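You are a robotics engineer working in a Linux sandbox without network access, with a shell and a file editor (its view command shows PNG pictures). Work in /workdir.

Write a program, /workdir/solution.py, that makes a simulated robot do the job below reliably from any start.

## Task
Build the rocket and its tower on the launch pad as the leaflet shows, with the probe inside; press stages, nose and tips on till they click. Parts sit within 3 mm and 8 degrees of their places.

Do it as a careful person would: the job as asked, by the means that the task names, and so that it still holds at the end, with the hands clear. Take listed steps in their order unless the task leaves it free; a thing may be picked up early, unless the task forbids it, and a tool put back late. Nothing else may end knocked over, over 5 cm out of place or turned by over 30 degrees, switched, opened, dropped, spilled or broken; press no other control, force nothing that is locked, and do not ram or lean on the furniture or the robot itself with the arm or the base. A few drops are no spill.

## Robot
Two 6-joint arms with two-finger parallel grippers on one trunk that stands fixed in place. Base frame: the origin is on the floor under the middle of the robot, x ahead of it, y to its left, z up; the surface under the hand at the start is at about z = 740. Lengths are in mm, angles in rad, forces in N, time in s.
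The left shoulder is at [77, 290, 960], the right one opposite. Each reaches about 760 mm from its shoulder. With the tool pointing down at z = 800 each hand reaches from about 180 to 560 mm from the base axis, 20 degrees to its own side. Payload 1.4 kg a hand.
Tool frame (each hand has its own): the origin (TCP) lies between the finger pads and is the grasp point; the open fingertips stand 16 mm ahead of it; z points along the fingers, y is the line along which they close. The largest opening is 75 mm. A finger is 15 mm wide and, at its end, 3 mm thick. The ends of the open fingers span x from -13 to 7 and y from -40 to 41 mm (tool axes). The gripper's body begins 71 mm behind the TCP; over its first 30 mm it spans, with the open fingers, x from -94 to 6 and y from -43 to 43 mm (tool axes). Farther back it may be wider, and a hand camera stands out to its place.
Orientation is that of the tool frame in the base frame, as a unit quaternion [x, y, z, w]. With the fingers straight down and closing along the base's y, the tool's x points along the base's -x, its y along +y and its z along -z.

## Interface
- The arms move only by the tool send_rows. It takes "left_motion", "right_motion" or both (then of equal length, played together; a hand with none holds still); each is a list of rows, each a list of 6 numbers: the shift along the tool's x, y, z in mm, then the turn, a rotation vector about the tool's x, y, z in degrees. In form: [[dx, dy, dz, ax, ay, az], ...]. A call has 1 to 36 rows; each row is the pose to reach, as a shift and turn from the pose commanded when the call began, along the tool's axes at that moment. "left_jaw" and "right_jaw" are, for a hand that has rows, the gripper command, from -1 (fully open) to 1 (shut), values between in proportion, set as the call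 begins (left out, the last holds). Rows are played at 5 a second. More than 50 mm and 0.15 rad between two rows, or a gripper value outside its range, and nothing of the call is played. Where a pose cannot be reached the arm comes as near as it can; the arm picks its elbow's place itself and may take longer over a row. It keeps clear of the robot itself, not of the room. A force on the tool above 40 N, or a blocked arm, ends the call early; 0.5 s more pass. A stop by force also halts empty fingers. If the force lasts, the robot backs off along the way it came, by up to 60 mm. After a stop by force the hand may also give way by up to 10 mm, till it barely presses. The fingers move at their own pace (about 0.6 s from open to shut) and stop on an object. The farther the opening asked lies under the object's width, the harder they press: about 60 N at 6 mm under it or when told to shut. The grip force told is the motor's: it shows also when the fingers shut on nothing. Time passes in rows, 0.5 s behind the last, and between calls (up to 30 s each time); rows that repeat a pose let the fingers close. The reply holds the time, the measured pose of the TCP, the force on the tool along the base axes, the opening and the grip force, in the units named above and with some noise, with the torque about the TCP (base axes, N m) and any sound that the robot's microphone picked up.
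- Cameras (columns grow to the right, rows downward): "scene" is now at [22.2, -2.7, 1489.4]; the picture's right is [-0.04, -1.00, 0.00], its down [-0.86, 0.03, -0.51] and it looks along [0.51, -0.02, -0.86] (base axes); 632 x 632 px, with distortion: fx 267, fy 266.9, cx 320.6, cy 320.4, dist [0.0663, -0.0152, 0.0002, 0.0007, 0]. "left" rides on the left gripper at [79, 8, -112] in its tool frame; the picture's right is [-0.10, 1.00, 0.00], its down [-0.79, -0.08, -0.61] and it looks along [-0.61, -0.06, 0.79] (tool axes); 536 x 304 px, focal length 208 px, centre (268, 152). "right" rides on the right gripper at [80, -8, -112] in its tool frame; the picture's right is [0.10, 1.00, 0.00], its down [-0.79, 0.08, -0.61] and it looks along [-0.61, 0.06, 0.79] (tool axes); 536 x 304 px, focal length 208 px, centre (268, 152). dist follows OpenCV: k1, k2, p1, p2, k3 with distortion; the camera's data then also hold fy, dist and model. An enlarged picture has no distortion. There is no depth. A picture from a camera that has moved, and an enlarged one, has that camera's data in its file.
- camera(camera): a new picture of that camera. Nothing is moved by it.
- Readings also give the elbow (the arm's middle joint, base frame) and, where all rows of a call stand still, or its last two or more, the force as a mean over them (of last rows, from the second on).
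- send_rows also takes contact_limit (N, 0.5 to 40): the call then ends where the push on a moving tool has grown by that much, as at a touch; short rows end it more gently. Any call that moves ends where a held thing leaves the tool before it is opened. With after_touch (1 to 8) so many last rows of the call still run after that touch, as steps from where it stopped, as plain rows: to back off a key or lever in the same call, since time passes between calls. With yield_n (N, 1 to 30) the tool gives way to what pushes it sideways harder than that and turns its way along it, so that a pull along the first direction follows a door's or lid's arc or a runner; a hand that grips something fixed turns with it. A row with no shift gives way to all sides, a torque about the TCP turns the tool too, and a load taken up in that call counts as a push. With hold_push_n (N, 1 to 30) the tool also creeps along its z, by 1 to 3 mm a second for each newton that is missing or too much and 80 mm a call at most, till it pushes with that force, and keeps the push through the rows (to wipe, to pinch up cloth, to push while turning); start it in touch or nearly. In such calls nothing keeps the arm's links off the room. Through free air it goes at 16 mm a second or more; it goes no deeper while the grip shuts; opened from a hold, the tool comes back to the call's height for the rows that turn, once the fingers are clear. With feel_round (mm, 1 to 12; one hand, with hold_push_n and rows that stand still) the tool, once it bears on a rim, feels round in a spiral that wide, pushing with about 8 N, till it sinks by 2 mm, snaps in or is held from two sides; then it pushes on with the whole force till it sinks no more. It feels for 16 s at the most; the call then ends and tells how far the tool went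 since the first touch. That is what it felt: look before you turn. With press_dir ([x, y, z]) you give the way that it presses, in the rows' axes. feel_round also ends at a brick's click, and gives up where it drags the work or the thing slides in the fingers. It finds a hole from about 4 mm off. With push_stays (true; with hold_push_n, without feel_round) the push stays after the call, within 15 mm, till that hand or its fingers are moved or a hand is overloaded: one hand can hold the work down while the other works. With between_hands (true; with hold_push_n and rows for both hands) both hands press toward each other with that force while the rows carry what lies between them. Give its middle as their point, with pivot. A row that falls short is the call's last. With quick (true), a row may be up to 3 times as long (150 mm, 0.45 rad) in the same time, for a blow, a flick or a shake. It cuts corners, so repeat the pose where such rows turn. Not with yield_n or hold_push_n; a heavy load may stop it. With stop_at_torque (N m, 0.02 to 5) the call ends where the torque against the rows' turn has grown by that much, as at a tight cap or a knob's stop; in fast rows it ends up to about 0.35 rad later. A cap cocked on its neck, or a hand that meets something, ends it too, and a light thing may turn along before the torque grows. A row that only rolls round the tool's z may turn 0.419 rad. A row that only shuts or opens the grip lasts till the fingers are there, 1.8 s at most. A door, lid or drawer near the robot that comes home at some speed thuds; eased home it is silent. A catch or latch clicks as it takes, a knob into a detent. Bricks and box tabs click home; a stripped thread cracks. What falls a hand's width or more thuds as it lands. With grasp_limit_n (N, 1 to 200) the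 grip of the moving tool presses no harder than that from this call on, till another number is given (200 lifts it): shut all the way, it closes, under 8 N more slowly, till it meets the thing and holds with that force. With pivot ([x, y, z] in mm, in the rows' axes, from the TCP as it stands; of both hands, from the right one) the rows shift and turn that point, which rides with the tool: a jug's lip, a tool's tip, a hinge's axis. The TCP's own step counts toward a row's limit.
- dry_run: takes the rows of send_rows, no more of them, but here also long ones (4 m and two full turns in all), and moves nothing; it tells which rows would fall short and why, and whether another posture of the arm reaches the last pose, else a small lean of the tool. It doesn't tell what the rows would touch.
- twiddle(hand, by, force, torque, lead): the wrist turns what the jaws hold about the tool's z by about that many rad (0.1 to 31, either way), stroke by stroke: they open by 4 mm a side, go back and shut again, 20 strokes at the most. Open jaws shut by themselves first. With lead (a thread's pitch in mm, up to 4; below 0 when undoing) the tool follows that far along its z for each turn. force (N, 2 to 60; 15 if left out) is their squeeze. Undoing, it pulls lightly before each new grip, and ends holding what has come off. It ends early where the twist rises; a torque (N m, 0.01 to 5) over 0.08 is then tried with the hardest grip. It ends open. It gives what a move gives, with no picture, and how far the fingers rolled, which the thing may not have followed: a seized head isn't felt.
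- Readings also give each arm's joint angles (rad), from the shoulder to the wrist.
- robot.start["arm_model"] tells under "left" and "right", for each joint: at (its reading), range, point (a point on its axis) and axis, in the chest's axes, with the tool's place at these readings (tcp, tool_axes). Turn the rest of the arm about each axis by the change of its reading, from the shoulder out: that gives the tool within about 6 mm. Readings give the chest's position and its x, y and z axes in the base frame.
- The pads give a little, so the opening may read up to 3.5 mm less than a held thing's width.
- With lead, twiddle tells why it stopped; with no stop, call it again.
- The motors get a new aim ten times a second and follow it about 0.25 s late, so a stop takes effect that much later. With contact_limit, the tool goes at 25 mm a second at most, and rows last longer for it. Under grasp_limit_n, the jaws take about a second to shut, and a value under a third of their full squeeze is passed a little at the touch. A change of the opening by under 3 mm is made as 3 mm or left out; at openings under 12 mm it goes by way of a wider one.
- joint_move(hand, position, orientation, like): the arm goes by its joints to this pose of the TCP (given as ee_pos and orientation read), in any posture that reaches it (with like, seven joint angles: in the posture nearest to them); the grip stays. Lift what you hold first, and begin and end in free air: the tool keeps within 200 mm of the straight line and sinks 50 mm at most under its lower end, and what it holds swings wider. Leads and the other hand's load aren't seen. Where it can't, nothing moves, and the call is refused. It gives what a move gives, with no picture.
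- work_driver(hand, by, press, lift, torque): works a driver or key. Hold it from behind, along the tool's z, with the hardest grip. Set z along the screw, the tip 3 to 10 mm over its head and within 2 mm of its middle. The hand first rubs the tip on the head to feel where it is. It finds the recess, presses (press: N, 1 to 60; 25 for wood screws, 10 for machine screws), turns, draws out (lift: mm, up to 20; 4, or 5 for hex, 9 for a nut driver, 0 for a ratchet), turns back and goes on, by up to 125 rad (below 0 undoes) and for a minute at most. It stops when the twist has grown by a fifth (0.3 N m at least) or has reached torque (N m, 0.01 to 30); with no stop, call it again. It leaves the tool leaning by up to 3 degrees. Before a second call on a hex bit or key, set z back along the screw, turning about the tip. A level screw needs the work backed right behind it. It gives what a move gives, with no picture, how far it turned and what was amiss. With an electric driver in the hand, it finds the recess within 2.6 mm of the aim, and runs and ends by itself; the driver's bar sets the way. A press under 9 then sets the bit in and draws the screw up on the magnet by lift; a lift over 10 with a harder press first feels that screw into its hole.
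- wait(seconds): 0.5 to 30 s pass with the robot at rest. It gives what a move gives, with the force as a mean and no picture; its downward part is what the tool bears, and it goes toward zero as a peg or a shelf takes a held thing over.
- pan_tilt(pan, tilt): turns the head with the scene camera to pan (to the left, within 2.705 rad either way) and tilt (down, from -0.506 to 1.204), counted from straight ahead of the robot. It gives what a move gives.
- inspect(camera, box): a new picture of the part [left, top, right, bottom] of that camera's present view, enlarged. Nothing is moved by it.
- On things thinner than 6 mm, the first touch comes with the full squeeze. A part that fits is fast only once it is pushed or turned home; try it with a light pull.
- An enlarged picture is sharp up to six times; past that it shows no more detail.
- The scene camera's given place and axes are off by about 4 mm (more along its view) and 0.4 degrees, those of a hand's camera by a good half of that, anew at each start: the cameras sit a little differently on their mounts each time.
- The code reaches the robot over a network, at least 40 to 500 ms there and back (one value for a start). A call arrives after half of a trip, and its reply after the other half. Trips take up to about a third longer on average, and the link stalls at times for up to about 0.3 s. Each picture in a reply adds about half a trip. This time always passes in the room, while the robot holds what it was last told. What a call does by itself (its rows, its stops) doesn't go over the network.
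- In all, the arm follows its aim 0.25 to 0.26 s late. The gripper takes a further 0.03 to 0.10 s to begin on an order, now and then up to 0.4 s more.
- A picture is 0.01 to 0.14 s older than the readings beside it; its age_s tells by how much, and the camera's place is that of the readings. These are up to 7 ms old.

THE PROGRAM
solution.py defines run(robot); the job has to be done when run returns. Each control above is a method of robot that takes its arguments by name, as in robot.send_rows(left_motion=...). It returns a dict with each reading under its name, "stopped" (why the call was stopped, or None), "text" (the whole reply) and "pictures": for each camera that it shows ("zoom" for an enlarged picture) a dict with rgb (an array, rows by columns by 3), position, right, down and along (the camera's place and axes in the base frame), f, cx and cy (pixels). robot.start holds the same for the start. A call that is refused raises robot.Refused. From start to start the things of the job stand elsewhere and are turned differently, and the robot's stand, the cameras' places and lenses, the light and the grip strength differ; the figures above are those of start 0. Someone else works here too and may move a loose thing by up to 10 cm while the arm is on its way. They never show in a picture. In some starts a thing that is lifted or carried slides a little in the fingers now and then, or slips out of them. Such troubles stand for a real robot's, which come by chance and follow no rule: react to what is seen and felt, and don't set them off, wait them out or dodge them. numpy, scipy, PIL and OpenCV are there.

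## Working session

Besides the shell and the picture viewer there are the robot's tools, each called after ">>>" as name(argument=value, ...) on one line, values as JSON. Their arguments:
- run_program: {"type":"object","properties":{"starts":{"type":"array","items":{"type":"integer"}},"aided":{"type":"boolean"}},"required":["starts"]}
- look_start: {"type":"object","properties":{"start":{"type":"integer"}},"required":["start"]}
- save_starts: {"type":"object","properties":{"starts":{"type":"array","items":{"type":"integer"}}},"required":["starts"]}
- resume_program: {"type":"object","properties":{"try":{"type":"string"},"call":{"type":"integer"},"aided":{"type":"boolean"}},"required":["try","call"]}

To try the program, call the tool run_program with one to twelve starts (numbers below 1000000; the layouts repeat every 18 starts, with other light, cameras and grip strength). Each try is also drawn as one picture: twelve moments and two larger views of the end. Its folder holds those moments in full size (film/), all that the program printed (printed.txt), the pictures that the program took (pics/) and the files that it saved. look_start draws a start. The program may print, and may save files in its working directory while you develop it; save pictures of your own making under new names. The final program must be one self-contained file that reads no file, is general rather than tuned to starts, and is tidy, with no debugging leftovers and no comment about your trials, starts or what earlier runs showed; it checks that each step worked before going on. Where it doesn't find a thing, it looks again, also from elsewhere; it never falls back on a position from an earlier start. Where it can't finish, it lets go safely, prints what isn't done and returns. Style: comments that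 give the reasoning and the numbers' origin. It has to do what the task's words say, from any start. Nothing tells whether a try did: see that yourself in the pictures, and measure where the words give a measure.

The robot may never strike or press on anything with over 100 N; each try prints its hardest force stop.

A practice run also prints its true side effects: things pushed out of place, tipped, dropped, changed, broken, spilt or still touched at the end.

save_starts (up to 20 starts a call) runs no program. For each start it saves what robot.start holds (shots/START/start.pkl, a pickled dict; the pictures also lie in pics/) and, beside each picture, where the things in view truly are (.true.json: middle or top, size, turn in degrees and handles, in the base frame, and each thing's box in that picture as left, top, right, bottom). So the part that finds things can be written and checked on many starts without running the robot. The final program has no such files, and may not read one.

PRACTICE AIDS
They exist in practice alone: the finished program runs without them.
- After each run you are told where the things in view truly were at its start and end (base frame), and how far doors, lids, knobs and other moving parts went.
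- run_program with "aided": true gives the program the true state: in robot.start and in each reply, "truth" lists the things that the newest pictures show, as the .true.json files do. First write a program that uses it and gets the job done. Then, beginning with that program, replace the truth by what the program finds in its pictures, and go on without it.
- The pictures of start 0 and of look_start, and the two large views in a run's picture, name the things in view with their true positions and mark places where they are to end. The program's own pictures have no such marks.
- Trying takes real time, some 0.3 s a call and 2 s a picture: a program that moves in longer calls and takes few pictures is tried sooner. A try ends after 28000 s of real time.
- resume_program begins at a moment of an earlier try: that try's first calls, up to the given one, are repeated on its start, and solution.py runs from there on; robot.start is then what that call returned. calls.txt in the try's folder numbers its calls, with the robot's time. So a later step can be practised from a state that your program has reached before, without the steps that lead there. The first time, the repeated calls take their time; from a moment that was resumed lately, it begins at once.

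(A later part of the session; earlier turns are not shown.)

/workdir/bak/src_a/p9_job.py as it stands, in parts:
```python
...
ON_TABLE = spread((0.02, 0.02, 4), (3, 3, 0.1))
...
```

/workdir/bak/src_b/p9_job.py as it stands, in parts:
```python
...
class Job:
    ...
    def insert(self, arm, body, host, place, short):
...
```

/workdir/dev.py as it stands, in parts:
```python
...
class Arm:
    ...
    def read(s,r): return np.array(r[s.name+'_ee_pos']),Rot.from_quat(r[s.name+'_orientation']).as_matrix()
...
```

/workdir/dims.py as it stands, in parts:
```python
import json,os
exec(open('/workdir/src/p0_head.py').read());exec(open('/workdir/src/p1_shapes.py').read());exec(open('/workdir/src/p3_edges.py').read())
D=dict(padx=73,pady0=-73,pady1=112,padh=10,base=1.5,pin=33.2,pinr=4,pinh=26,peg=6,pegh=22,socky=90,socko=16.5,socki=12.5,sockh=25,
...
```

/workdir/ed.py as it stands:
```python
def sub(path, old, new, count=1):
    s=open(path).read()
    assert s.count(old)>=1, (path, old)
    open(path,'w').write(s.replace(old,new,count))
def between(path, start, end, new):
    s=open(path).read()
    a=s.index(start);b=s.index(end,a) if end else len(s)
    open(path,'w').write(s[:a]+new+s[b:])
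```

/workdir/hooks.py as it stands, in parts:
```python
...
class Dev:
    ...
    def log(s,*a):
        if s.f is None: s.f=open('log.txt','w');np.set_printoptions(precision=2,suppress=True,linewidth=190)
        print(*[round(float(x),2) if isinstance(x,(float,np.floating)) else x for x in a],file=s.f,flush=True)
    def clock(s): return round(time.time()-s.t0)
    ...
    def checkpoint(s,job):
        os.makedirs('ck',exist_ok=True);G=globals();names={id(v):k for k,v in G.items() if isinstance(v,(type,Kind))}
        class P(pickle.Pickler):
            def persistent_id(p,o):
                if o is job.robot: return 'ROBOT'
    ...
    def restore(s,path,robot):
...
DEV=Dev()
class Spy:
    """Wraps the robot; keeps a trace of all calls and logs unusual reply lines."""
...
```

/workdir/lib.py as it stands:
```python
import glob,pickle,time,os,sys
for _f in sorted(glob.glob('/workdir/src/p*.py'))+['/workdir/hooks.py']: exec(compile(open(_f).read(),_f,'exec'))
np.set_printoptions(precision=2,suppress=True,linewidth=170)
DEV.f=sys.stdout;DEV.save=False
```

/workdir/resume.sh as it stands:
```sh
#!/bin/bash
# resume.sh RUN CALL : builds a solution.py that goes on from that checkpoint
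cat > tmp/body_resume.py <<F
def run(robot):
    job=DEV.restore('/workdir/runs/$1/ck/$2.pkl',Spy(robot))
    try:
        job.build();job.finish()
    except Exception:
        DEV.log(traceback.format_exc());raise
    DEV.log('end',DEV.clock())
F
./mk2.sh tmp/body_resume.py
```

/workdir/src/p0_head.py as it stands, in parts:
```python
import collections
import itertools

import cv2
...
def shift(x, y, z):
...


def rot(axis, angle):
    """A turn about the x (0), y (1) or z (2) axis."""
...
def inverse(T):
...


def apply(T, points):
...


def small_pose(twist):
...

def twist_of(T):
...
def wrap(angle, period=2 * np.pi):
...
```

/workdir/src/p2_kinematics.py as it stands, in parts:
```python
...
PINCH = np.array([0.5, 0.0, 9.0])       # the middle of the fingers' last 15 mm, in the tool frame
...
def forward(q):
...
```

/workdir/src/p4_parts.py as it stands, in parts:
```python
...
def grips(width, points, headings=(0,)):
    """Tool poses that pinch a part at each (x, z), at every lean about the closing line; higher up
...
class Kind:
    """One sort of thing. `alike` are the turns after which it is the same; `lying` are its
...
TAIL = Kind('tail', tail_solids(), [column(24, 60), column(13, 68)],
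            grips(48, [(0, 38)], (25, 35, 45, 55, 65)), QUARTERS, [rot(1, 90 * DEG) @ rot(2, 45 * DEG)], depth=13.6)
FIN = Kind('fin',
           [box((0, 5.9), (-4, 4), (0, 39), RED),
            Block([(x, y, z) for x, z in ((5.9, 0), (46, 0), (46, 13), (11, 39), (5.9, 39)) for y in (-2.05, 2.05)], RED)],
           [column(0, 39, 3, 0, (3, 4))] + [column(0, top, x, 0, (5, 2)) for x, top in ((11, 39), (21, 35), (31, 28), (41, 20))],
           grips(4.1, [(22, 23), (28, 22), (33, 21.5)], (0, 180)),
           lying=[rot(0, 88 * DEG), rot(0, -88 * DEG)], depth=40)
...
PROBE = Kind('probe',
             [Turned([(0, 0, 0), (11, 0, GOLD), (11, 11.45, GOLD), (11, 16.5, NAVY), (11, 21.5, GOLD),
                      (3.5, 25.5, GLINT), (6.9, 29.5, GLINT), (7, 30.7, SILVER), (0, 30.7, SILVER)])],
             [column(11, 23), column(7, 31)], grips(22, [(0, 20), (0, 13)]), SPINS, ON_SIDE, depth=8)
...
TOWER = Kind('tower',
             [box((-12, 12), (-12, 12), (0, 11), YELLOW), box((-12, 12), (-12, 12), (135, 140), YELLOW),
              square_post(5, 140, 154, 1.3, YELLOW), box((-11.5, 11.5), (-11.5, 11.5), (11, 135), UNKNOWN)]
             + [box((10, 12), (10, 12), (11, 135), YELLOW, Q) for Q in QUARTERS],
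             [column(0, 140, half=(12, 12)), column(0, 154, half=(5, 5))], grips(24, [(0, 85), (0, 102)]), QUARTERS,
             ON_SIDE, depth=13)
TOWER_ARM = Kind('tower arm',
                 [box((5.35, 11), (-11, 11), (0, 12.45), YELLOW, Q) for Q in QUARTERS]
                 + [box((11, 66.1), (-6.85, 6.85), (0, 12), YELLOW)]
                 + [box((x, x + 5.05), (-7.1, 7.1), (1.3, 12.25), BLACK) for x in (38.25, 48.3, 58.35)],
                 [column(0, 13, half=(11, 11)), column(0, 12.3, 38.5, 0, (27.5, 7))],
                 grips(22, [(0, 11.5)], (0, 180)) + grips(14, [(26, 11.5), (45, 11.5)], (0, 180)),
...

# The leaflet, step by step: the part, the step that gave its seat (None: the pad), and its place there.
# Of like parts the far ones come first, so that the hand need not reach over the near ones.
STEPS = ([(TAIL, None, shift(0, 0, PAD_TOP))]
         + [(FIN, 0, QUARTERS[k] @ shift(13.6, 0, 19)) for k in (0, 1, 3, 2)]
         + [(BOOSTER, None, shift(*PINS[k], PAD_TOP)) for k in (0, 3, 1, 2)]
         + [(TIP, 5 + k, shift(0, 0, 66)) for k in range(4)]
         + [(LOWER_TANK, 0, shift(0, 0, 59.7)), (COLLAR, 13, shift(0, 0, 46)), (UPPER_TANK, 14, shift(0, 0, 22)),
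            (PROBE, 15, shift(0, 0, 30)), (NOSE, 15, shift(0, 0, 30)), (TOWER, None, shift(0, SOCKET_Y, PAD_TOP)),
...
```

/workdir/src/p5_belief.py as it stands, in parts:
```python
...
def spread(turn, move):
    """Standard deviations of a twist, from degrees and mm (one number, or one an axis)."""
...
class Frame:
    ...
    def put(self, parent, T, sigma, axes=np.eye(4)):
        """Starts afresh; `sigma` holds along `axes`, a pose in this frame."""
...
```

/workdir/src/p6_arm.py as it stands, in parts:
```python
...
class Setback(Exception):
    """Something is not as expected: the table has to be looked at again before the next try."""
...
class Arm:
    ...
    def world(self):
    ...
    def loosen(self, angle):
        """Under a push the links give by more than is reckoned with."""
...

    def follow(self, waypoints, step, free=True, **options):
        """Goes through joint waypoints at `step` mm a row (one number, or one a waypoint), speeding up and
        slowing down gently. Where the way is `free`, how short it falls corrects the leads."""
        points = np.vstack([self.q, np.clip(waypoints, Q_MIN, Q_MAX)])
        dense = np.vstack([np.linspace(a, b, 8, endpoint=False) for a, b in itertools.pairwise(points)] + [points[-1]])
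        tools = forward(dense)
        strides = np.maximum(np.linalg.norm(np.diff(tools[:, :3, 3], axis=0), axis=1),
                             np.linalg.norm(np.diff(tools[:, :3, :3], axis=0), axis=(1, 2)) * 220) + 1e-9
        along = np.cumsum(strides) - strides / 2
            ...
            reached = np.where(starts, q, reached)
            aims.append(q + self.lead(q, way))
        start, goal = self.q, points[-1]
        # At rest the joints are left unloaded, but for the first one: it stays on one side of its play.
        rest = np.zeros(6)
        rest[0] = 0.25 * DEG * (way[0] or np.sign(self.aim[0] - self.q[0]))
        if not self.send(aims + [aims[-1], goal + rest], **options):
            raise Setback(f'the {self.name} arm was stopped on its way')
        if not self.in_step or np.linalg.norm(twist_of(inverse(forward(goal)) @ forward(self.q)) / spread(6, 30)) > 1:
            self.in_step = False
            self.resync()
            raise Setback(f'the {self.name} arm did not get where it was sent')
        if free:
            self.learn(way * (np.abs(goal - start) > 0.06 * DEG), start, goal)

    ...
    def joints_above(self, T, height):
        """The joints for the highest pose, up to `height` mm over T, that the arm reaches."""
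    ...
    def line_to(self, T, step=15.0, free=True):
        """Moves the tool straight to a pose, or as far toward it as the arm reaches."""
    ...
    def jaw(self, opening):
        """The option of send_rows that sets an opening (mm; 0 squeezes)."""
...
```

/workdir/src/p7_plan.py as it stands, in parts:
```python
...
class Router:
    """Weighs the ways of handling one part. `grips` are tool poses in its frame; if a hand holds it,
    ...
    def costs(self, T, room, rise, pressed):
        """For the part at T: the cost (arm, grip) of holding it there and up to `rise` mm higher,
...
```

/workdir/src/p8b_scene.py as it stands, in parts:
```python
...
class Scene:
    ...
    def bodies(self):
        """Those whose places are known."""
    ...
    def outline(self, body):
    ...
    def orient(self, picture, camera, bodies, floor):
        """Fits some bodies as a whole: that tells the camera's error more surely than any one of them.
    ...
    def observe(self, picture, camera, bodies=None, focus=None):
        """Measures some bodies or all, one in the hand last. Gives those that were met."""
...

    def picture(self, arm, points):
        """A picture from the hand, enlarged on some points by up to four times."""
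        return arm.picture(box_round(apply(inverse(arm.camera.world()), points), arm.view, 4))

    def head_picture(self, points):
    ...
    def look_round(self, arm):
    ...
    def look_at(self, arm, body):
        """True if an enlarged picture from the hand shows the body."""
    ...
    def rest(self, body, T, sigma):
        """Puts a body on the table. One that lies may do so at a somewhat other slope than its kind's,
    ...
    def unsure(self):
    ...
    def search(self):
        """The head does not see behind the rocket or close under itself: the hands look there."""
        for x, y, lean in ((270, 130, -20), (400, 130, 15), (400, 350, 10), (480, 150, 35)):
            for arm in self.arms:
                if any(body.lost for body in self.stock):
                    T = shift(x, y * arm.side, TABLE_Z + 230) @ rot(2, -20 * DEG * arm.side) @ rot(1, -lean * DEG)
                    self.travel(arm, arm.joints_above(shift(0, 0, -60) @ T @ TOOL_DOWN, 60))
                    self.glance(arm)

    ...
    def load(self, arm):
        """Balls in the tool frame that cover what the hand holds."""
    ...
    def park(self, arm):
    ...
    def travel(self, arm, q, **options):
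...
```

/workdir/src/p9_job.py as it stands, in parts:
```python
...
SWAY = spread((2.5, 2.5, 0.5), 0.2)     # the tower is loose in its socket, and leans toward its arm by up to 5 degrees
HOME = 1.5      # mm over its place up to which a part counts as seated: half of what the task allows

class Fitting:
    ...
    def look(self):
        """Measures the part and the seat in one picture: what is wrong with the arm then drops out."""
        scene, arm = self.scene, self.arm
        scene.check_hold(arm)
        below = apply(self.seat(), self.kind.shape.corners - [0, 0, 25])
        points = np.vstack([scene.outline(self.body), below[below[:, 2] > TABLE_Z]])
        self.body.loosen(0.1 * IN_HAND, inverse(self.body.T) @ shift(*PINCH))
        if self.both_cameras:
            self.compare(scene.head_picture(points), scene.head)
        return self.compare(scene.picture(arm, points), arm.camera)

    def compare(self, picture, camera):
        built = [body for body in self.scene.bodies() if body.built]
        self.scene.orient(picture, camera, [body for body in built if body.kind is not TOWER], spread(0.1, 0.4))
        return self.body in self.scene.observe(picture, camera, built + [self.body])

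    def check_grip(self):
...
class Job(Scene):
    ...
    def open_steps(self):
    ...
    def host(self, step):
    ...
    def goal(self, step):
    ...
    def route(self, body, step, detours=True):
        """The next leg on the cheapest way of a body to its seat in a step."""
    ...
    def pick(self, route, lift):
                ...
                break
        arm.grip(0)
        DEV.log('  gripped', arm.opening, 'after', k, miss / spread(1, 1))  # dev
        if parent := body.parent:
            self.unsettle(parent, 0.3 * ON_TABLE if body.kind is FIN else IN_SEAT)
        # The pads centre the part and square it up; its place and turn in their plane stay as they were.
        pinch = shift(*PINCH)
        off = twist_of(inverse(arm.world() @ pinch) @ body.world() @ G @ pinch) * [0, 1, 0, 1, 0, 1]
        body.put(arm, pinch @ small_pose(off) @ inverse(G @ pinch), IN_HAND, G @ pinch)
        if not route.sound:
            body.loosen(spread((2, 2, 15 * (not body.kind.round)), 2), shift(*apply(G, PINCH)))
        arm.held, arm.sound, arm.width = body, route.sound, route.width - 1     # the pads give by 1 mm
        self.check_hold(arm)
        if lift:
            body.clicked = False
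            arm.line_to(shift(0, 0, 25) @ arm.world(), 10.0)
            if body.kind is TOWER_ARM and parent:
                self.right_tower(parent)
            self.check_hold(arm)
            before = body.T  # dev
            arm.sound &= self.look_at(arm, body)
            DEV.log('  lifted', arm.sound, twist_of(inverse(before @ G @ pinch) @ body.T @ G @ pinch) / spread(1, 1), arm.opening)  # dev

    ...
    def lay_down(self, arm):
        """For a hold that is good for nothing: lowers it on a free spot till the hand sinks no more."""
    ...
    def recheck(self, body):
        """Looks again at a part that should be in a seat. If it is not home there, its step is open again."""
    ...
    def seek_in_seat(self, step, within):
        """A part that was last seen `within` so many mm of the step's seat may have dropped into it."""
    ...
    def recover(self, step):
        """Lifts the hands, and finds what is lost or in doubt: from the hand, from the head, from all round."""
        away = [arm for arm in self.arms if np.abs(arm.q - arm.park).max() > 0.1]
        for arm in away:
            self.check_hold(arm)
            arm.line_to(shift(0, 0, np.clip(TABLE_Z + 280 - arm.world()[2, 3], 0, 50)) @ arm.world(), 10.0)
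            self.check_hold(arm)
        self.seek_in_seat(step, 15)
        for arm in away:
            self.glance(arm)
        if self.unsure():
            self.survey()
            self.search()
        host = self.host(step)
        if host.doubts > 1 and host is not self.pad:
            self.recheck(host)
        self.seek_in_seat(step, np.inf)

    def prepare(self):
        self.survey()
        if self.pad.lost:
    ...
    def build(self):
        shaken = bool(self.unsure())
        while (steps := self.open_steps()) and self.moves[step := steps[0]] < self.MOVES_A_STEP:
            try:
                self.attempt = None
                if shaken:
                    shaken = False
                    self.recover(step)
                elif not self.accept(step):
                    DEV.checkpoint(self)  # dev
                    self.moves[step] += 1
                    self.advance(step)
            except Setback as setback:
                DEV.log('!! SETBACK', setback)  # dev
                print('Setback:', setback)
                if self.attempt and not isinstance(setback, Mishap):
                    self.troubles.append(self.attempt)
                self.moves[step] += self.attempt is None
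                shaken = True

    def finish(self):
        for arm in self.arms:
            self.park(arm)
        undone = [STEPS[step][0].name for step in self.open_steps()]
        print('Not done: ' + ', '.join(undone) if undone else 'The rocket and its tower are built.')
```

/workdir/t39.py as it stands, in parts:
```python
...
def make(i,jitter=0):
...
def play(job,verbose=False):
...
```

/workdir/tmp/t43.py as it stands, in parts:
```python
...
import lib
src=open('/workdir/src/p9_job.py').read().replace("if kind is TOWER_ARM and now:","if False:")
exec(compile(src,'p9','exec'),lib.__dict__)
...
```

```bash
cd /workdir; cat tj.py | head -20; sed -n 1188,1198p runs/029_start47/log.txt | cut -c1-200; python3 tj.py 029_start47 598 604 | cut -c1-260
```

```text
import sys;sys.path.insert(0,'/workdir')
from tr import *
np.set_printoptions(precision=2,suppress=True,linewidth=200,formatter={'float':lambda x:'%5.1f'%x})
D=np.pi/180
for n,name,k,r,e in trace(sys.argv[1]):
    if e and int(sys.argv[2])<=n<=int(sys.argv[3]):
        arm,q0,aim0,path=e;q=joints(r,arm)
        print(n,len(path),'q',q/D,'want',(path[-1]-q0)/D,'lead',(path[max(-2,-len(path))]-path[-1])/D,'err',(q-path[-1])/D)
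  lifted True [ 0.17  0.36  0.12  0.37  0.16 -1.14] 13.0
== step 19 deliver tower arm left cost 5.84 lean 75 at [575.  22. 907.] seat short 0 t 2078 call 924
    travel 46 [ 38  72  95 124 148 154 153 145 130 116 103  91  80  70  61  54  49  47  47  49  53  37   8]
      pic orient 249 0.35 [0.   0.02 0.12 3.37 0.88 0.41]
      pic 246 lowek:44/0.15/0.1 collr:22/0.36/0.1 uppek:35/0.51/0.0 nosee:28/0.68/0.1 tower:98/0.56/1.4 towem:126/0.97/0.2
      pic orient 191 0.38 [ 0.    0.02  0.03 -0.08  0.2  -0.18]
      pic 247 lowek:30/0.39/0.1 collr:12/0.42/0.1 uppek:38/0.34/0.1 nosee:23/0.37/0.1 tower:76/0.56/0.7 towem:236/0.90/0.5
!! SETBACK the left arm did not get where it was sent
      pic 248 nosee:55/0.95/0.4 towem:106/0.93/0.1
      pic err tower arm [  1.98 -13.92  -0.02] tilt 2.76 3
== step 19 deliver tower arm left cost 7.62 lean 74 at [565.  19. 907.] seat short 0 t 2104 call 933
598 36 q [ 68.8  -8.4   8.1 -14.8  -1.5  -0.3] want [106.2 -63.9  46.7  36.3 -27.6 -29.6] lead [  0.0   0.0   0.0   0.0   0.0   0.0] err [ -0.2   1.1  -1.1   0.9  -0.6   0.4]
599 1 q [ 68.8  -8.3   8.1 -14.8  -0.7  -0.3] want [  0.2  -0.2   0.5   0.5   1.5   0.3] lead [  0.0   0.0   0.0   0.0   0.0   0.0] err [ -0.2   0.3  -0.5  -0.5  -0.7  -0.3]
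600 36 q [ 13.3  45.4 -56.6 -26.9   5.6   7.7] want [ 82.5  54.2 -65.3 -13.1   7.3   8.6] lead [ -4.3  -1.7  -0.1   1.1  -0.3  -0.4] err [ -0.0  -0.3   0.4   0.5  -0.8  -0.7]
601 17 q [ 46.9  62.7 -34.3 -60.4   8.7  10.9] want [ 34.1  15.6  20.5 -32.8   2.3   3.1] lead [ -0.0   1.7   1.0  -1.2   1.1   0.8] err [ -0.4   1.7   1.8  -0.7   0.8   0.1]
603 8 q [ 46.9  59.7 -39.7 -51.9   8.8  10.8] want [ -0.2  -3.1  -5.7   8.8   0.0   0.0] lead [  0.2  -2.1  -1.3   1.2   0.0   0.0] err [  0.2  -0.2   0.3  -0.3  -0.0  -0.0]
```

```bash
cd /workdir; python3 tj.py 029_start47 924 934 | cut -c1-260; grep -n "##" runs/029_start47/log.txt | tail -5 | cut -c1-250;  sed -n 1150,1188p runs/029_start47/log.txt | grep -E "==|lifted|gripped|left \[" | cut -c1-200; sed -n 1196,1260p runs/029_start47/log.txt | grep -E "==|lifted|gripped|left \[|hover|slid" | cut -c1-200
```

```text
925 36 q [-12.2  67.5 -58.8 -40.5 -68.9 -44.1] want [ 15.1  30.7 -56.7  53.6 -95.7 -58.6] lead [  0.0  -0.3  -0.6   1.0  -0.0  -0.1] err [  0.5  -3.6   4.3  -1.9   0.7  -0.1]
926 2 q [-12.3  70.2 -62.4 -38.5 -69.2 -44.1] want [ -0.4   2.0  -5.1   3.2  -1.6  -0.5] lead [ -0.1   1.6   0.8  -1.2   0.9   0.6] err [  0.3   0.7   1.5  -1.1   1.3   0.5]
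930 6 q [-13.0  54.6 -38.9 -57.3 -70.9 -46.5] want [ -1.1 -11.2  23.1 -14.4   0.6  -2.4] lead [ -0.1  -2.0   0.6  -1.1   0.7  -0.5] err [  0.4  -4.2   0.7  -4.6  -2.1  -0.0]
932 8 q [-12.9  58.7 -52.9 -43.2 -71.7 -46.6] want [ -0.2   2.0 -15.3  13.4  -0.1  -0.1] lead [  0.3   1.3  -1.1   0.9  -0.9   0.0] err [  0.2   1.4  -0.1  -0.3  -0.0  -0.1]
934 15 q [-13.3  56.7 -40.1 -49.4 -68.7 -46.4] want [ -0.6  -0.1  10.1  -6.0   2.9   0.0] lead [ -0.1  -2.0   0.6  -1.1   0.7   0.4] err [  0.2  -1.8   2.7  -0.3   0.1   0.1]
    left [-0.01  0.14  2.06] [ 0.33  4.19 -0.23] F [1.7, -0.8, 1.0]
== step 19 pick tower arm left cost 7.67 lean 66 at [613.  57. 903.] seat short 0 t 2065 call 915
  gripped 13.0 after 1 [ 0.03 -0.39  0.21  1.85  0.52  0.51]
  lifted True [ 0.17  0.36  0.12  0.37  0.16 -1.14] 13.0
== step 19 deliver tower arm left cost 7.62 lean 74 at [565.  19. 907.] seat short 0 t 2104 call 933
    hover [-0.07 -0.32 -0.13 -0.12 -2.75] 5.39 False
    hover [-0.2  -0.88  0.37 -0.55 -1.53] 5.14 True
    hover [ 0.15 -0.37  0.92  0.42 -1.18] 5.92 False
    hover [ 0.26 -0.12  0.95 -0.79 -0.58] 6.22 False
    hover [ 0.46 -0.57  1.03 -0.24 -0.25] 6.48 False
    hover [ 0.41 -0.54  1.05 -0.08 -0.28] 6.41 False
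    hover [ 0.39 -0.72  1.25  0.17  0.4 ] 6.47 True
    hover [ 0.46 -0.66  1.24  0.44  0.05] 6.26 False
    hover [ 0.1  -0.5   0.99 -0.48 -0.28] 5.62 False
    hover [ 0.11 -0.67  1.07  0.25 -0.14] 5.7 True
    slide 4 [-1.47 -0.63  0.51] [-1.79  1.16 -0.4 ] F [0.3, -0.1, 1.2]
    slid [-2.39 -0.43  0.33] [-1.79  1.22 -0.2 ] F [3.0, -0.3, 1.6]
    slid tower arm 0.56 0.92 [ 0.51  1.08 -0.61 -0.4  -0.49  0.31]
    left [-0.59 -0.31  0.76] [ 0.5   4.4  -0.45] F [-0.1, 0.9, 0.0]
```

```bash
cd /workdir; cat > tmp/t50.py <<'E'
import sys;sys.path.insert(0,'/workdir')
from lib import *
for run in sys.argv[1:]:
    cks=sorted(glob.glob(f'runs/{run}/ck/*.pkl'),key=lambda p:int(os.path.basename(p)[:-4]))
    out=[]
    for p in cks:
        job=DEV.restore(p,None)
        d=[(b.kind.name,int(b.doubts),'B' if b.built else '') for b in job.stock if b.doubts>1]
        if d: out.append((os.path.basename(p)[:-4],d))
    print(run,len(cks),out)
E
OMP_NUM_THREADS=1 python3 tmp/t50.py 029_start36 029_start38 029_start41 029_start47 029_start49 029_start53 | cut -c1-900
```

```text
029_start36 47 [('345', [('fin', 4, 'B')]), ('355', [('fin', 4, 'B')]), ('440', [('fin', 3, 'B')]), ('449', [('fin', 3, 'B')])]
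029_start38 47 [('309', [('fin', 2, 'B')]), ('321', [('fin', 2, 'B')]), ('346', [('fin', 3, 'B'), ('fin', 3, 'B')]), ('355', [('fin', 3, 'B')])]
029_start41 49 [('363', [('fin', 3, 'B')]), ('373', [('fin', 3, 'B')])]
029_start47 56 [('151', [('tail', 2, 'B')]), ('209', [('fin', 2, 'B'), ('booster', 2, '')]), ('219', [('fin', 2, 'B'), ('booster', 2, '')]), ('229', [('fin', 2, 'B'), ('booster', 2, '')]), ('239', [('fin', 2, 'B')]), ('268', [('fin', 2, 'B')]), ('278', [('fin', 2, 'B')]), ('298', [('fin', 3, 'B'), ('fin', 3, 'B')]), ('308', [('fin', 3, 'B')]), ('452', [('fin', 3, 'B')]), ('461', [('fin', 3, 'B')]), ('485', [('fin', 3, 'B')]), ('494', [('fin', 3, 'B')]), ('522', [('fin', 4, 'B'), ('booster', 2, 'B')]), ('532', [('fin', 4, 'B'), ('booster', 2, 'B')])]
029_start49 46 [('500', [('fin', 2, 'B')]), ('510', [('fin', 2, 'B')]), ('543', [('fin', 2, 'B')]), ('552', [('fin', 2, 'B')])]
029_start53 48 [('169', [('fin', 2, 'B')]), ('179', [('fin', 2, 'B')]), ('407', [('fin', 3, 'B')]), ('483', [('fin', 3, 'B')]), ('493', [('fin', 3, 'B')]), ('549', [('fin', 4, 'B')]), ('559', [('fin', 4, 'B')])]
```

```bash
cd /workdir; cat > tmp/e.py <<'E'
import sys;sys.path.insert(0,'/workdir')
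from ed import *
P4,P6,P8,P9='src/p4_parts.py','src/p6_arm.py','src/p8b_scene.py','src/p9_job.py'
sub('src/p0_head.py','import collections\n','import collections\nimport contextlib\n')
sub(P4,'''# The leaflet, step by step''','''# Open fingers on either side of the finished tower: they come in so flat that they pass under its arm.
ASTRIDE = Kind('tower', TOWER.shape.solids, TOWER.columns,
               [(G, width) for G, width in grips(38, [(0, 105)], (-10, 0, 10)) if G[0, 2] > 0.75 and G[2, 2] < 0])

# The leaflet, step by step''')
sub(P6,'''def follow(self, waypoints, step, free=True, **options):''','''def follow(self, waypoints, step, free=True, again=True, **options):''')
sub(P6,'''        if not self.in_step or np.linalg.norm(twist_of(inverse(forward(goal)) @ forward(self.q)) / spread(6, 30)) > 1:
''','''        astray = np.linalg.norm(twist_of(inverse(forward(goal)) @ forward(self.q)) / spread(6, 30)) > 1
        if astray and again and self.in_step:
            return self.follow([goal], 8.0, free=False, again=False)     # a stretched arm lags, or swings too far
        if astray or not self.in_step:
''')
sub(P8,'''    def picture(self, arm, points):''','''    def compare(self, picture, camera, *bodies):
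        """Measures what is built and some more bodies in one picture. Gives those that were met."""
        built = [body for body in self.bodies() if body.built]
        self.orient(picture, camera, [body for body in built if body.kind is not TOWER_ARM and body.kind is not TOWER], spread(0.1, 0.4))
        return self.observe(picture, camera, built + list(bodies))

    def picture(self, arm, points):''')
sub(P8,'''if any(body.lost for body in self.stock):''','''if self.unsure():''')
sub(P9,'''            self.compare(scene.head_picture(points), scene.head)
        return self.compare(scene.picture(arm, points), arm.camera)

    def compare(self, picture, camera):
        built = [body for body in self.scene.bodies() if body.built]
        self.scene.orient(picture, camera, [body for body in built if body.kind is not TOWER], spread(0.1, 0.4))
        return self.body in self.scene.observe(picture, camera, built + [self.body])
''','''            scene.compare(scene.head_picture(points), scene.head, self.body)
        return self.body in scene.compare(scene.picture(arm, points), arm.camera, self.body)
''')
sub(P9,'''        body.put(arm, pinch @ small_pose(off)''','''        if not body.kind.round:
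            middle = shift(*apply(G, PINCH))
            G = middle @ rot(2, -wrap(np.arctan2(-G[0, 1], G[1, 1]), np.pi) * (not route.sound)) @ inverse(middle) @ G
        body.put(arm, pinch @ small_pose(off)''')
sub(P9,'''            arm.sound &= self.look_at(arm, body)
''','''            arm.sound &= self.look_at(arm, body) or body in self.observe(self.head_picture(self.outline(body)), self.head, [body])
''')
sub(P9,'''        self.seek_in_seat(step, np.inf)
''','''        self.seek_in_seat(step, np.inf)
        for body in self.unsure():
            body.doubts = 1     # it may only be hidden
''')
sub(P9,'''                if shaken:
                    shaken = False
                    self.recover(step)
''','''                if shaken or any(not body.lost for body in self.unsure()):
                    shaken = False
                    self.recover(step)
''')
sub(P9,'''            except Setback as setback:
                DEV.log('!! SETBACK', setback)  # dev''','''            except (Setback, self.robot.Refused) as setback:
                DEV.log('!! SETBACK', setback)  # dev''')
between(P9,'    def finish(self):',None,'''    # -- the end --

    def tower_off(self):
        """How far the tower's lean takes its top from its place (mm)."""
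        top = (0, 0, TOWER.height)
        return np.linalg.norm((apply(self.placed[-2].world(), top) - apply(self.goal(len(STEPS) - 2), top))[:2])

    def straighten(self):
        """Its arm tips the tower toward the rocket till it bears on its socket's wall. Tilted back by a
        finger, it levers its foot up to that wall; let down slowly, it then stays upright."""
        upright, router, room = self.goal(len(STEPS) - 2), Router(self.arms, ASTRIDE), self.room(*self.placed[-2:])
        # The fingers are 48 mm apart, so 19 mm sideways tilt it by 7 mm or 4 degrees: twice its play.
        before, astride, back, clear = shift(-45, 0, 0), shift(0, 0, 0), shift(0, 19, 0), shift(0, 3, 0)
        cost = sum(router.costs(upright @ place, room, 0, False)[0] for place in (before, astride, back))
        if np.isinf(cost.min()):
            raise Setback('no hand gets at the tower')
        i, g = np.unravel_index(cost.argmin(), cost.shape)
        arm, G = self.arms[i], ASTRIDE.grips[g]
        DEV.log('== straighten', arm.name, cost.min(), G[:3, 2])  # dev
        self.travel(arm, arm.joints_above(upright @ before @ G, 0), **arm.jaw(48))
        self.look_round(arm)
        try:
            for place, step in ((before, 8.0), (astride, 8.0), (astride, 4.0), (back, 3.0), (clear, 0.8)):
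                arm.line_to(self.goal(len(STEPS) - 2) @ place @ G, step, free=step > 3)
                if place is astride:
                    self.look_round(arm)
                DEV.log('   hand at', apply(inverse(self.goal(len(STEPS) - 2)) @ arm.world(), PINCH))  # dev
        finally:
            arm.line_to(upright @ before @ clear @ G, 8.0)

    def passes(self):
        """The last look, from the head. A part that is not in its place has its step opened again;
        tail, fins and probe are locked in by the parts over them."""
        for arm in self.arms:
            self.park(arm)
        tower, beam = self.placed[-2:]
        tower.loosen(SWAY)
        beam.loosen(DROOP, shift(11, 0, 0))
        for body in self.placed:
            body.doubts = 0
        self.compare(self.head_picture(np.vstack([self.outline(body) for body in self.placed])), self.head)
        for body in self.placed[::-1]:
            if body.doubts and body.kind not in (TAIL, FIN, PROBE):
                DEV.log('!! last look doubts', body.kind.name)  # dev
                self.recheck(body)
                if body.doubts and not body.kind.clicks:
                    self.rest(body, body.world(), ON_TABLE)
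                    body.lost = True
        DEV.log('== last look: tower off', self.tower_off(), [(x['centre'], x['tilt']) for x in self.robot.truth or [] if 'tower' in x['name']], self.pad.world()[:3, 3])  # dev
        return not self.open_steps() and self.tower_off() < 2

    def work(self):
        self.prepare()
        self.complete()

    def complete(self):
        for tries_left in range(4, -1, -1):
            self.build()
            try:
                if self.open_steps() or self.passes():
                    return
                if tries_left and not self.open_steps():
                    DEV.checkpoint(self)  # dev
                    self.straighten()
            except Setback as setback:
                DEV.log('!! SETBACK', setback)  # dev
                print('Setback:', setback)

    def finish(self):
        """Lays down what is still held, takes the hands away and tells how far the job has got."""
        for arm in self.arms:
            with contextlib.suppress(Setback, self.robot.Refused):
                if arm.held:
                    self.lay_down(arm)
            with contextlib.suppress(Setback, self.robot.Refused):
                self.park(arm)
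        if undone := [STEPS[step][0].name for step in self.open_steps()]:
            print('Not done:', ', '.join(undone))
        elif self.tower_off() > 3:
            print('All is built, but the tower is not upright.')
        else:
            print('The rocket and its tower are built.')


''')
sub(P9,'''HOME = 1.5 ''','''DROOP = spread((0.5, 4, 0.5), 0.2)     # and the arm is loose on the tower's post: it hangs by about 4 degrees
HOME = 1.5 ''')
E
python3 tmp/e.py; cat > body.py <<'E'
def run(robot):
    job=Job(Spy(robot))
    try:
        job.work();job.finish()
    except Exception:
        DEV.log(traceback.format_exc());raise
    DEV.log('end',DEV.clock())
E
sed -i 's/job.build();job.finish()/job.complete();job.finish()/' resume.sh; grep -n "class Shape" -A12 src/p1_shapes.py; ls shots | head -30; ls runs/031_start41/ck
```

```text
135:class Shape:
136-    """Some solids that move together."""
137-
138-    def __init__(self, solids):
139-        self.solids = solids
140-        self.corners = np.vstack([s.corners() for s in solids])
141-        self.centre = (self.corners.min(0) + self.corners.max(0)) / 2
142-        self.radius = np.linalg.norm(self.corners - self.centre, axis=1).max() + 0.5
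143-        edges = [e for s in solids if np.any(s.colour != UNKNOWN) for e in s.fixed_edges()]
144-        self.fixed = [np.vstack(part) for part in zip(*edges)] if edges else [np.zeros((0, 3))] * 2
145-
146-    def edges(self, eye):
147-        """Points on all edges that may show from `eye`, and the edges' directions there."""
0
1
10
11
12
13
14
15
16
17
2
3
4
5
6
7
8
9
712.pkl
726.pkl
```

```bash
cd /workdir; ls shots/0 shots/0/pics 2>/dev/null | head; cat > tmp/t51.py <<'E'
import sys;sys.path.insert(0,'/workdir')
from lib import *
import json
job=DEV.restore('runs/029_start49/ck/'+sorted(os.listdir('runs/029_start49/ck'),key=lambda p:int(p[:-4]))[-1],None)
print(len(ASTRIDE.grips))
for n in range(18):
    f=glob.glob(f'shots/{n}/**/*scene*.true.json',recursive=True)[0];tr=json.load(open(f))
    tr=tr if isinstance(tr,list) else tr.get('things',tr)
    pad=[t for t in tr if 'pad' in t['name']]
    if n==0: print([t['name'] for t in tr],pad)
E
OMP_NUM_THREADS=1 python3 tmp/t51.py; sed -n 1,25p t39.py
```

```text
shots/0:
pics
start.pkl

shots/0/pics:
000_left.json
000_left.png
000_left.true.json
000_right.json
000_right.png
18
['rocket tail', 'rocket fin', 'rocket fin', 'rocket fin', 'rocket fin', 'space probe', 'side booster', 'side booster', 'side booster', 'side booster', 'launch tower', 'tower arm', 'lower tank', 'tapered collar', 'upper tank', 'nose cone'] []
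"""Plays Job.choose on the saved layouts without a robot."""
from lib import *
def make(i,jitter=0):
    F,C,spots=pickle.load(open(f'tiles/found{i}.pkl','rb'));st=pickle.load(open(f'shots/{i}/start.pkl','rb'))
    job=Job(type('R',(),dict(start=st)));job.clutter,job.spots=C,spots;rng=np.random.default_rng(jitter)
    for n,T in F:
        b=next(b for b in job.stock if b.lost and b.kind.name==n)
        b.T=on_table(*T[:2,3],yaw_of(T)) if n=='tower arm' else T;b.lost=False
    if jitter:
        for a in job.arms: a.errors[0]=rng.normal(size=6)*np.array([1,1,1,2,2,2])*DEG
    return job
def lean(tool): return round(np.degrees(np.arctan2(-tool[2,0],-tool[2,2])))
def play(job,verbose=False):
    out=[];n=0
    while (steps:=job.open_steps()) and n<40:
        step=steps[0];r=job.choose(step);n+=1
        if r is None or np.isinf(r.cost): out.append('STUCK '+STEPS[step][0].name);break
        b=r.body;t0=b.world()@r.grip;T=r.target.T@r.turn;t1=T@r.grip
        txt='%d:%s %.0f%s%d>%d%s'%(step,b.kind.name[:4]+b.kind.name[-1],r.cost,r.arm.name[0].upper(),lean(t0),lean(t1),'' if r.target.seat else '@%d,%d'%tuple(T[:2,3]))+(' s%d'%r.short if r.short>12 else '')+('' if r.sound else '*')
        if r.target.seat:
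            b.put(job.host(step),inverse(job.host(step).world())@r.target.T,np.zeros(6)+1e-3);b.clicked=True
            if not job.accept(step): txt+='(wrong)'
        else: b.put(None,T,np.zeros(6)+1e-3)
        if verbose or r.cost>7 or not r.target.seat or r.short>12 or (b.kind.clicks and lean(t1)>46): out.append(txt)
    return out
```

```bash
cd /workdir; cat > tmp/t51.py <<'E'
import sys;sys.path.insert(0,'/workdir')
src=open('t39.py').read().split('def lean')[0];exec(src)
for n in range(18):
  line=[]
  for jit in (0,1,2,3):
    job=make(n,jit)
    for step in range(20):
        b=next(b for b in job.stock if b.kind is STEPS[step][0] and not b.built)
        b.put(job.host(step),STEPS[step][2],np.zeros(6)+1e-3);b.lost=False;b.built=True;job.placed[step]=b
    upright, router, room = job.goal(18), Router(job.arms, ASTRIDE), job.room(*job.placed[-2:])
    cost = sum(router.costs(upright @ place, room, 0, False)[0] for place in (shift(-45, 0, 0), shift(0, 0, 0), shift(0, 19, 0)))
    i, g = np.unravel_index(cost.argmin(), cost.shape);G=ASTRIDE.grips[g]
    line.append('%s %.1f lean %.0f hd %.0f n%d'%(job.arms[i].name[0],cost.min(),np.degrees(np.arccos(-G[2,2])),np.degrees(np.arctan2(G[1,2],G[0,2])),np.isfinite(cost).sum()))
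  print(n,job.pad.world()[:2,3].round(),line)
E
OMP_NUM_THREADS=1 timeout 500 python3 tmp/t51.py
```

```text
0 [510. -73.] ['l 2.1 lean 52 hd -10 n30', 'l 2.1 lean 52 hd -10 n30', 'l 2.1 lean 52 hd -10 n30', 'l 2.2 lean 52 hd -10 n30']
1 [459. -68.] ['l 2.3 lean 52 hd -10 n32', 'l 2.3 lean 52 hd -10 n32', 'l 2.3 lean 52 hd -10 n33', 'l 2.3 lean 52 hd -10 n30']
2 [560. -26.] ['l 2.0 lean 52 hd -10 n31', 'l 2.0 lean 52 hd -10 n31', 'l 2.0 lean 52 hd -10 n32', 'l 2.0 lean 52 hd -10 n31']
3 [503. -69.] ['l 2.2 lean 52 hd -10 n32', 'l 2.1 lean 52 hd -10 n33', 'l 2.1 lean 52 hd -10 n33', 'l 2.2 lean 52 hd -10 n31']
4 [ 414. -117.] ['l 2.5 lean 52 hd -10 n31', 'l 2.6 lean 52 hd -10 n31', 'r 2.8 lean 52 hd 10 n30', 'r 2.8 lean 52 hd 10 n29']
5 [ 559. -115.] ['l 2.1 lean 52 hd -10 n30', 'l 2.1 lean 52 hd -10 n30', 'l 2.1 lean 52 hd -10 n30', 'l 2.2 lean 52 hd -10 n30']
6 [515.  35.] ['l 2.2 lean 52 hd -10 n28', 'l 2.2 lean 52 hd -10 n28', 'l 2.2 lean 52 hd -10 n28', 'l 2.2 lean 52 hd -10 n28']
7 [412. -64.] ['r 2.7 lean 52 hd 10 n30', 'r 2.7 lean 52 hd 10 n30', 'r 2.7 lean 52 hd 10 n30', 'r 2.7 lean 52 hd 10 n30']
8 [463. -71.] ['l 2.3 lean 52 hd -10 n30', 'l 2.3 lean 52 hd -10 n30', 'l 2.2 lean 52 hd -10 n30', 'l 2.3 lean 52 hd -10 n30']
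9 [556.  25.] ['l 2.0 lean 52 hd -10 n28', 'l 2.0 lean 52 hd -10 n28', 'l 2.0 lean 52 hd -10 n28', 'l 2.0 lean 52 hd -10 n28']
10 [512.  24.] ['l 2.2 lean 52 hd -10 n29', 'l 2.2 lean 52 hd -10 n29', 'l 2.2 lean 52 hd -10 n29', 'l 2.2 lean 52 hd -10 n29']
11 [569. -25.] ['l 2.0 lean 52 hd -10 n35', 'l 2.0 lean 52 hd -10 n36', 'l 2.0 lean 52 hd -10 n36', 'l 2.0 lean 52 hd -10 n35']
12 [514. -17.] ['l 2.1 lean 52 hd -10 n33', 'l 2.1 lean 52 hd -10 n33', 'l 2.1 lean 52 hd -10 n34', 'l 2.2 lean 52 hd -10 n33']
13 [565.  29.] ['l 2.0 lean 52 hd -10 n26', 'l 2.0 lean 52 hd -10 n26', 'l 2.0 lean 52 hd -10 n26', 'l 2.0 lean 52 hd -10 n26']
14 [510.  30.] ['l 2.2 lean 52 hd -10 n28', 'l 2.2 lean 52 hd -10 n29', 'l 2.2 lean 52 hd -10 n29', 'l 2.2 lean 52 hd -10 n29']
15 [557. -19.] ['l 2.0 lean 52 hd -10 n34', 'l 2.0 lean 52 hd -10 n35', 'l 2.0 lean 52 hd -10 n36', 'l 2.0 lean 52 hd -10 n34']
16 [463. -80.] ['l 2.3 lean 52 hd -10 n30', 'l 2.3 lean 52 hd -10 n30', 'l 2.2 lean 52 hd -10 n30', 'l 2.3 lean 52 hd -10 n30']
17 [564.  33.] ['l 2.0 lean 52 hd -10 n27', 'l 2.0 lean 52 hd -10 n27', 'l 2.0 lean 52 hd -10 n27', 'l 2.0 lean 52 hd -10 n27']
```

```bash
cd /workdir; grep -n -A22 "^PINCH" src/p2_kinematics.py | cut -c1-170
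```

```text
12:PINCH = np.array([0.5, 0.0, 9.0])       # the middle of the fingers' last 15 mm, in the tool frame
13-
14-
15-def joint_frames(q):
16-    """For joints (..., 6): the frames (..., 7, 4, 4) of the six joints and of the tool."""
17-    q = np.asarray(q, float)
18-    frames = np.empty(q.shape[:-1] + (7, 4, 4))
19-    T = np.broadcast_to(np.eye(4), q.shape[:-1] + (4, 4)).copy()
20-    for k, axis in enumerate(AXES):
21-        i, j = (axis + 1) % 3, (axis + 2) % 3
22-        c, s = np.cos(q[..., k, None]), np.sin(q[..., k, None])
23-        T[..., i], T[..., j] = c * T[..., i] + s * T[..., j], c * T[..., j] - s * T[..., i]
24-        frames[..., k, :, :] = T
25-        T[..., :3, 3] += T[..., :3, :3] @ LINKS[k]
26-    frames[..., 6, :, :] = T @ TOOL_DOWN
27-    return frames
28-
29-
30-def forward(q):
31-    return joint_frames(q)[..., 6, :, :]
32-
33-
34-def backward(T):
```

```bash
cd /workdir; sed -n 62,119p src/p2_kinematics.py | cut -c1-190
```

```text
    frames = joint_frames(q)
    places = frames[:, :3, 3]
    centres = np.vstack([(places[:4] + places[1:5]) / 2, places[4], apply(frames[6], (-40, 0, -100))])
    weights = 9.81 * np.array([0, 1.5, 1.0, 0.5, 0.4, 0.75])
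    loads = np.c_[-centres[:, 1], centres[:, 0], np.zeros((6, 3)), -np.ones(6)] * weights[:, None]
    return (screws(q).T * np.cumsum(loads[::-1], 0)[::-1]).sum(1) / 1000


def finger_back(z):
    """A finger is a wedge: straight at x = 7 on the camera's side, slanting on the other."""
    return np.interp(z, (-51, -39, 16), (-94, -60, -6))


def finger_thickness(z):
    return np.interp(z, (-60, 16), (27, 3))


def finger_balls():
    """Balls (x, y from the inner face, z, radius) that fill a finger."""
    balls = []
    for z, n in ((14.5, 3), (9, 4), (3, 4), (-4, 4), (-12, 4), (-21, 4), (-31, 4), (-43, 4), (-57, 5)):
        r = finger_thickness(z) / 2
        balls += [(x, r, z, r) for x in np.linspace(7.5 - 0.8 * r, finger_back(z) + 0.8 * r, n)]
    return np.array(balls)


FINGER_BALLS = finger_balls()
# The gripper's plate and motors, and the camera on its stalk (tool frame).
HAND_BALLS = np.array([(x, y, -80, 17) for x in (-4, -28, -52, -76) for y in (-30, 0, 30)]
                      + [(-46, 0, z, 34) for z in (-108, -138, -166)] + [(-70, 0, -98, 22)]
                      + [(x, 0, -115, 10) for x in (8, 26, 44, 62)] + [(83, 0, -120, 15)]
                      + [(x, y, z, 3) for x, z in ((99, -121), (88, -107)) for y in (-16, 0, 16)], float)
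# Balls along the links: (joint frame, x, y, z, radius).
LINK_BALLS = np.array([(3, 0, 0, 0, 48), (3, 0, 0, -45, 42), (3, 45, 0, -74, 38), (3, 80, 0, -74, 38)]
                      + [(2, x, 0, 60, 42) for x in (0, 50, 100, 150, 200)]
                      + [(1, 0, 0, z, 46) for z in (0, 60, 120, 180, 264)], float)


def hand_balls(tool, opening):
    """Centres (n, m, 3) and radii (m) of the balls that fill the hand at n tool poses."""
    local = np.zeros((len(tool), 2, len(FINGER_BALLS), 3)) + FINGER_BALLS[:, :3]
    local[..., 1] = (local[..., 1] + np.reshape(opening, (-1, 1, 1)) / 2) * [[1], [-1]]
    local = np.concatenate([local.reshape(len(tool), -1, 3), np.tile(HAND_BALLS[:, :3], (len(tool), 1, 1))], 1)
    return (local @ tool[:, :3, :3].transpose(0, 2, 1) + tool[:, None, :3, 3],
            np.r_[FINGER_BALLS[:, 3], FINGER_BALLS[:, 3], HAND_BALLS[:, 3]])


def link_balls(shoulder, q):
    frames = (shoulder @ joint_frames(q))[:, LINK_BALLS[:, 0].astype(int)]
    return np.einsum('nmij,mj->nmi', frames[..., :3, :3], LINK_BALLS[:, 1:4]) + frames[..., :3, 3], LINK_BALLS[:, 4]


FINGER_SHAPES = [Shape([Block([(x, side * y, z) for z in (16, -50) for x in (7.3, finger_back(max(z, -39)))
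                               for y in (0, finger_thickness(z))], RUBBER),
                        box((-94, 8), (0, side * 28), (-66, -44), UNKNOWN)]) for side in (1, -1)]
PALM_SHAPE = Shape([box((-94, 13), (-75, 75), (-90, -58), UNKNOWN)])
```

```bash
cd /workdir; cat > tmp/e.py <<'E'
import sys;sys.path.insert(0,'/workdir')
from ed import *
P4,P9='src/p4_parts.py','src/p9_job.py'
between(P4,'# Open fingers on either side of the finished','# The leaflet, step','''# Open fingers on either side of the finished tower. Leaning by 75 degrees or more, they pass 10 mm under its arm.
ASTRIDE = Kind('tower', TOWER.shape.solids, TOWER.columns,
               [(G, width) for G, width in grips(38, [(-5, 98)], (-10, 0, 10)) if G[0, 2] > 0.94 and -0.3 < G[2, 2] < 0.01])

''')
sub(P9,"self.room(*self.placed[-2:])","self.room(self.placed[-1])")
sub(P9,"""        # The fingers are 48 mm apart, so 19 mm sideways tilt it by 7 mm or 4 degrees: twice its play.
""","""        # The fingers have 12 mm of air, so 18 mm sideways tilt it by 3.5 degrees; its play is about 2.
""")
sub(P9,"shift(0, 19, 0), shift(0, 3, 0)","shift(0, 18, 0), shift(0, 3, 0)")
sub(P9,"for place in (before, astride, back))","for place in (before, astride, clear))")
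E
python3 tmp/e.py; sed -i 's/job.room(\*job.placed\[-2:\])/job.room(job.placed[-1])/; s/shift(0, 19, 0)/shift(0,3,0)/' tmp/t51.py;  OMP_NUM_THREADS=1 timeout 500 python3 tmp/t51.py
```

```text
0 [510. -73.] ['l 7.6 lean 75 hd -10 n12', 'l 7.5 lean 75 hd -10 n12', 'l 7.5 lean 75 hd -10 n12', 'l 7.6 lean 75 hd -10 n12']
1 [459. -68.] ['r 7.9 lean 75 hd 10 n13', 'r 7.9 lean 75 hd 10 n13', 'l 7.9 lean 75 hd 0 n13', 'r 8.1 lean 75 hd 10 n12']
2 [560. -26.] ['l 7.3 lean 75 hd -10 n13', 'l 7.2 lean 75 hd -10 n13', 'l 7.2 lean 75 hd -10 n13', 'l 7.3 lean 75 hd -10 n13']
3 [503. -69.] ['l 7.6 lean 75 hd -10 n13', 'l 7.5 lean 75 hd -10 n13', 'l 7.5 lean 75 hd -10 n13', 'l 7.6 lean 75 hd -10 n13']
4 [ 414. -117.] ['l 8.3 lean 75 hd -10 n12', 'l 8.2 lean 75 hd -10 n12', 'l 8.3 lean 75 hd -10 n12', 'l 8.5 lean 75 hd -10 n11']
5 [ 559. -115.] ['l 7.4 lean 75 hd -10 n12', 'l 7.3 lean 75 hd -10 n12', 'l 7.3 lean 75 hd -10 n12', 'l 7.4 lean 75 hd -10 n12']
6 [515.  35.] ['r 7.7 lean 75 hd 10 n11', 'r 7.7 lean 75 hd 10 n12', 'r 7.8 lean 75 hd 10 n12', 'r 7.7 lean 75 hd 10 n11']
7 [412. -64.] ['r 8.6 lean 75 hd 10 n12', 'r 8.6 lean 75 hd 10 n12', 'r 8.7 lean 75 hd 10 n12', 'r 8.9 lean 75 hd 10 n12']
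8 [463. -71.] ['r 8.0 lean 75 hd 10 n12', 'r 8.0 lean 75 hd 10 n12', 'r 8.1 lean 75 hd 10 n12', 'r 8.2 lean 75 hd 10 n12']
9 [556.  25.] ['l 7.6 lean 75 hd -10 n13', 'l 7.5 lean 75 hd -10 n13', 'l 7.5 lean 75 hd -10 n13', 'l 7.6 lean 75 hd -10 n13']
10 [512.  24.] ['r 7.8 lean 75 hd 10 n11', 'r 7.8 lean 75 hd 10 n12', 'r 7.8 lean 75 hd 10 n12', 'r 7.8 lean 75 hd 10 n11']
11 [569. -25.] ['l 7.2 lean 75 hd -10 n16', 'l 7.1 lean 75 hd -10 n17', 'l 7.1 lean 75 hd -10 n18', 'l 7.2 lean 75 hd -10 n16']
12 [514. -17.] ['r 7.5 lean 75 hd 10 n15', 'r 7.5 lean 75 hd 10 n15', 'l 7.6 lean 75 hd 0 n15', 'r 7.6 lean 75 hd 10 n15']
13 [565.  29.] ['l 7.4 lean 75 hd 0 n12', 'l 7.3 lean 75 hd 0 n12', 'l 7.3 lean 75 hd 0 n12', 'l 7.4 lean 75 hd 0 n12']
14 [510.  30.] ['r 7.7 lean 75 hd 10 n11', 'r 7.7 lean 75 hd 10 n11', 'r 7.8 lean 75 hd 10 n12', 'r 7.8 lean 75 hd 10 n11']
15 [557. -19.] ['l 7.3 lean 75 hd 0 n16', 'l 7.2 lean 75 hd 0 n16', 'l 7.1 lean 75 hd 0 n17', 'l 7.3 lean 75 hd -10 n16']
16 [463. -80.] ['r 8.0 lean 75 hd 10 n12', 'r 8.0 lean 75 hd 10 n12', 'l 8.0 lean 75 hd -10 n12', 'l 8.2 lean 75 hd -10 n12']
17 [564.  33.] ['l 7.6 lean 75 hd 0 n12', 'l 7.5 lean 75 hd 0 n12', 'l 7.4 lean 75 hd 0 n12', 'l 7.5 lean 75 hd 0 n12']
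```

```bash
cd /workdir; sed -i 's/grips(38, \[(-5, 98)\], (-10, 0, 10))/grips(38, [(-5, 98)])/' src/p4_parts.py; OMP_NUM_THREADS=1 timeout 500 python3 tmp/t51.py | cut -c1-70 | awk '{printf "%s | ", $0} END {print ""}' | cut -c1-1500; ./resume.sh 031_start41 726
```

```text
0 [510. -73.] ['l 7.7 lean 75 hd 0 n4', 'l 7.6 lean 75 hd 0 n4', 'l 7. | 1 [459. -68.] ['r 8.0 lean 75 hd 0 n4', 'l 8.0 lean 75 hd 0 n4', 'l 7. | 2 [560. -26.] ['l 7.5 lean 75 hd 0 n4', 'l 7.4 lean 75 hd 0 n4', 'l 7. | 3 [503. -69.] ['r 7.7 lean 75 hd 0 n4', 'l 7.6 lean 75 hd 0 n4', 'l 7. | 4 [ 414. -117.] ['l 8.6 lean 75 hd 0 n4', 'l 8.5 lean 75 hd 0 n4', 'l  | 5 [ 559. -115.] ['r 7.5 lean 75 hd 0 n4', 'r 7.5 lean 75 hd 0 n4', 'l  | 6 [515.  35.] ['r 8.2 lean 75 hd 0 n4', 'r 8.2 lean 75 hd 0 n4', 'l 8. | 7 [412. -64.] ['r 8.9 lean 75 hd 0 n4', 'r 8.9 lean 75 hd 0 n4', 'r 9. | 8 [463. -71.] ['r 8.2 lean 75 hd 0 n4', 'l 8.2 lean 75 hd 0 n4', 'l 8. | 9 [556.  25.] ['l 7.7 lean 75 hd 0 n4', 'l 7.6 lean 75 hd 0 n4', 'l 7. | 10 [512.  24.] ['r 8.1 lean 75 hd 0 n4', 'r 8.1 lean 75 hd 0 n4', 'l 8 | 11 [569. -25.] ['l 7.2 lean 75 hd 0 n5', 'l 7.1 lean 75 hd 0 n6', 'l 7 | 12 [514. -17.] ['r 7.7 lean 75 hd 0 n5', 'l 7.6 lean 75 hd 0 n5', 'l 7 | 13 [565.  29.] ['l 7.4 lean 75 hd 0 n4', 'l 7.3 lean 75 hd 0 n4', 'l 7 | 14 [510.  30.] ['r 8.2 lean 75 hd 0 n4', 'r 8.2 lean 75 hd 0 n4', 'r 8 | 15 [557. -19.] ['l 7.3 lean 75 hd 0 n5', 'l 7.2 lean 75 hd 0 n5', 'l 7 | 16 [463. -80.] ['r 8.2 lean 75 hd 0 n4', 'l 8.1 lean 75 hd 0 n4', 'l 8 | 17 [564.  33.] ['l 7.6 lean 75 hd 0 n4', 'l 7.5 lean 75 hd 0 n4', 'l 7 | 
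```

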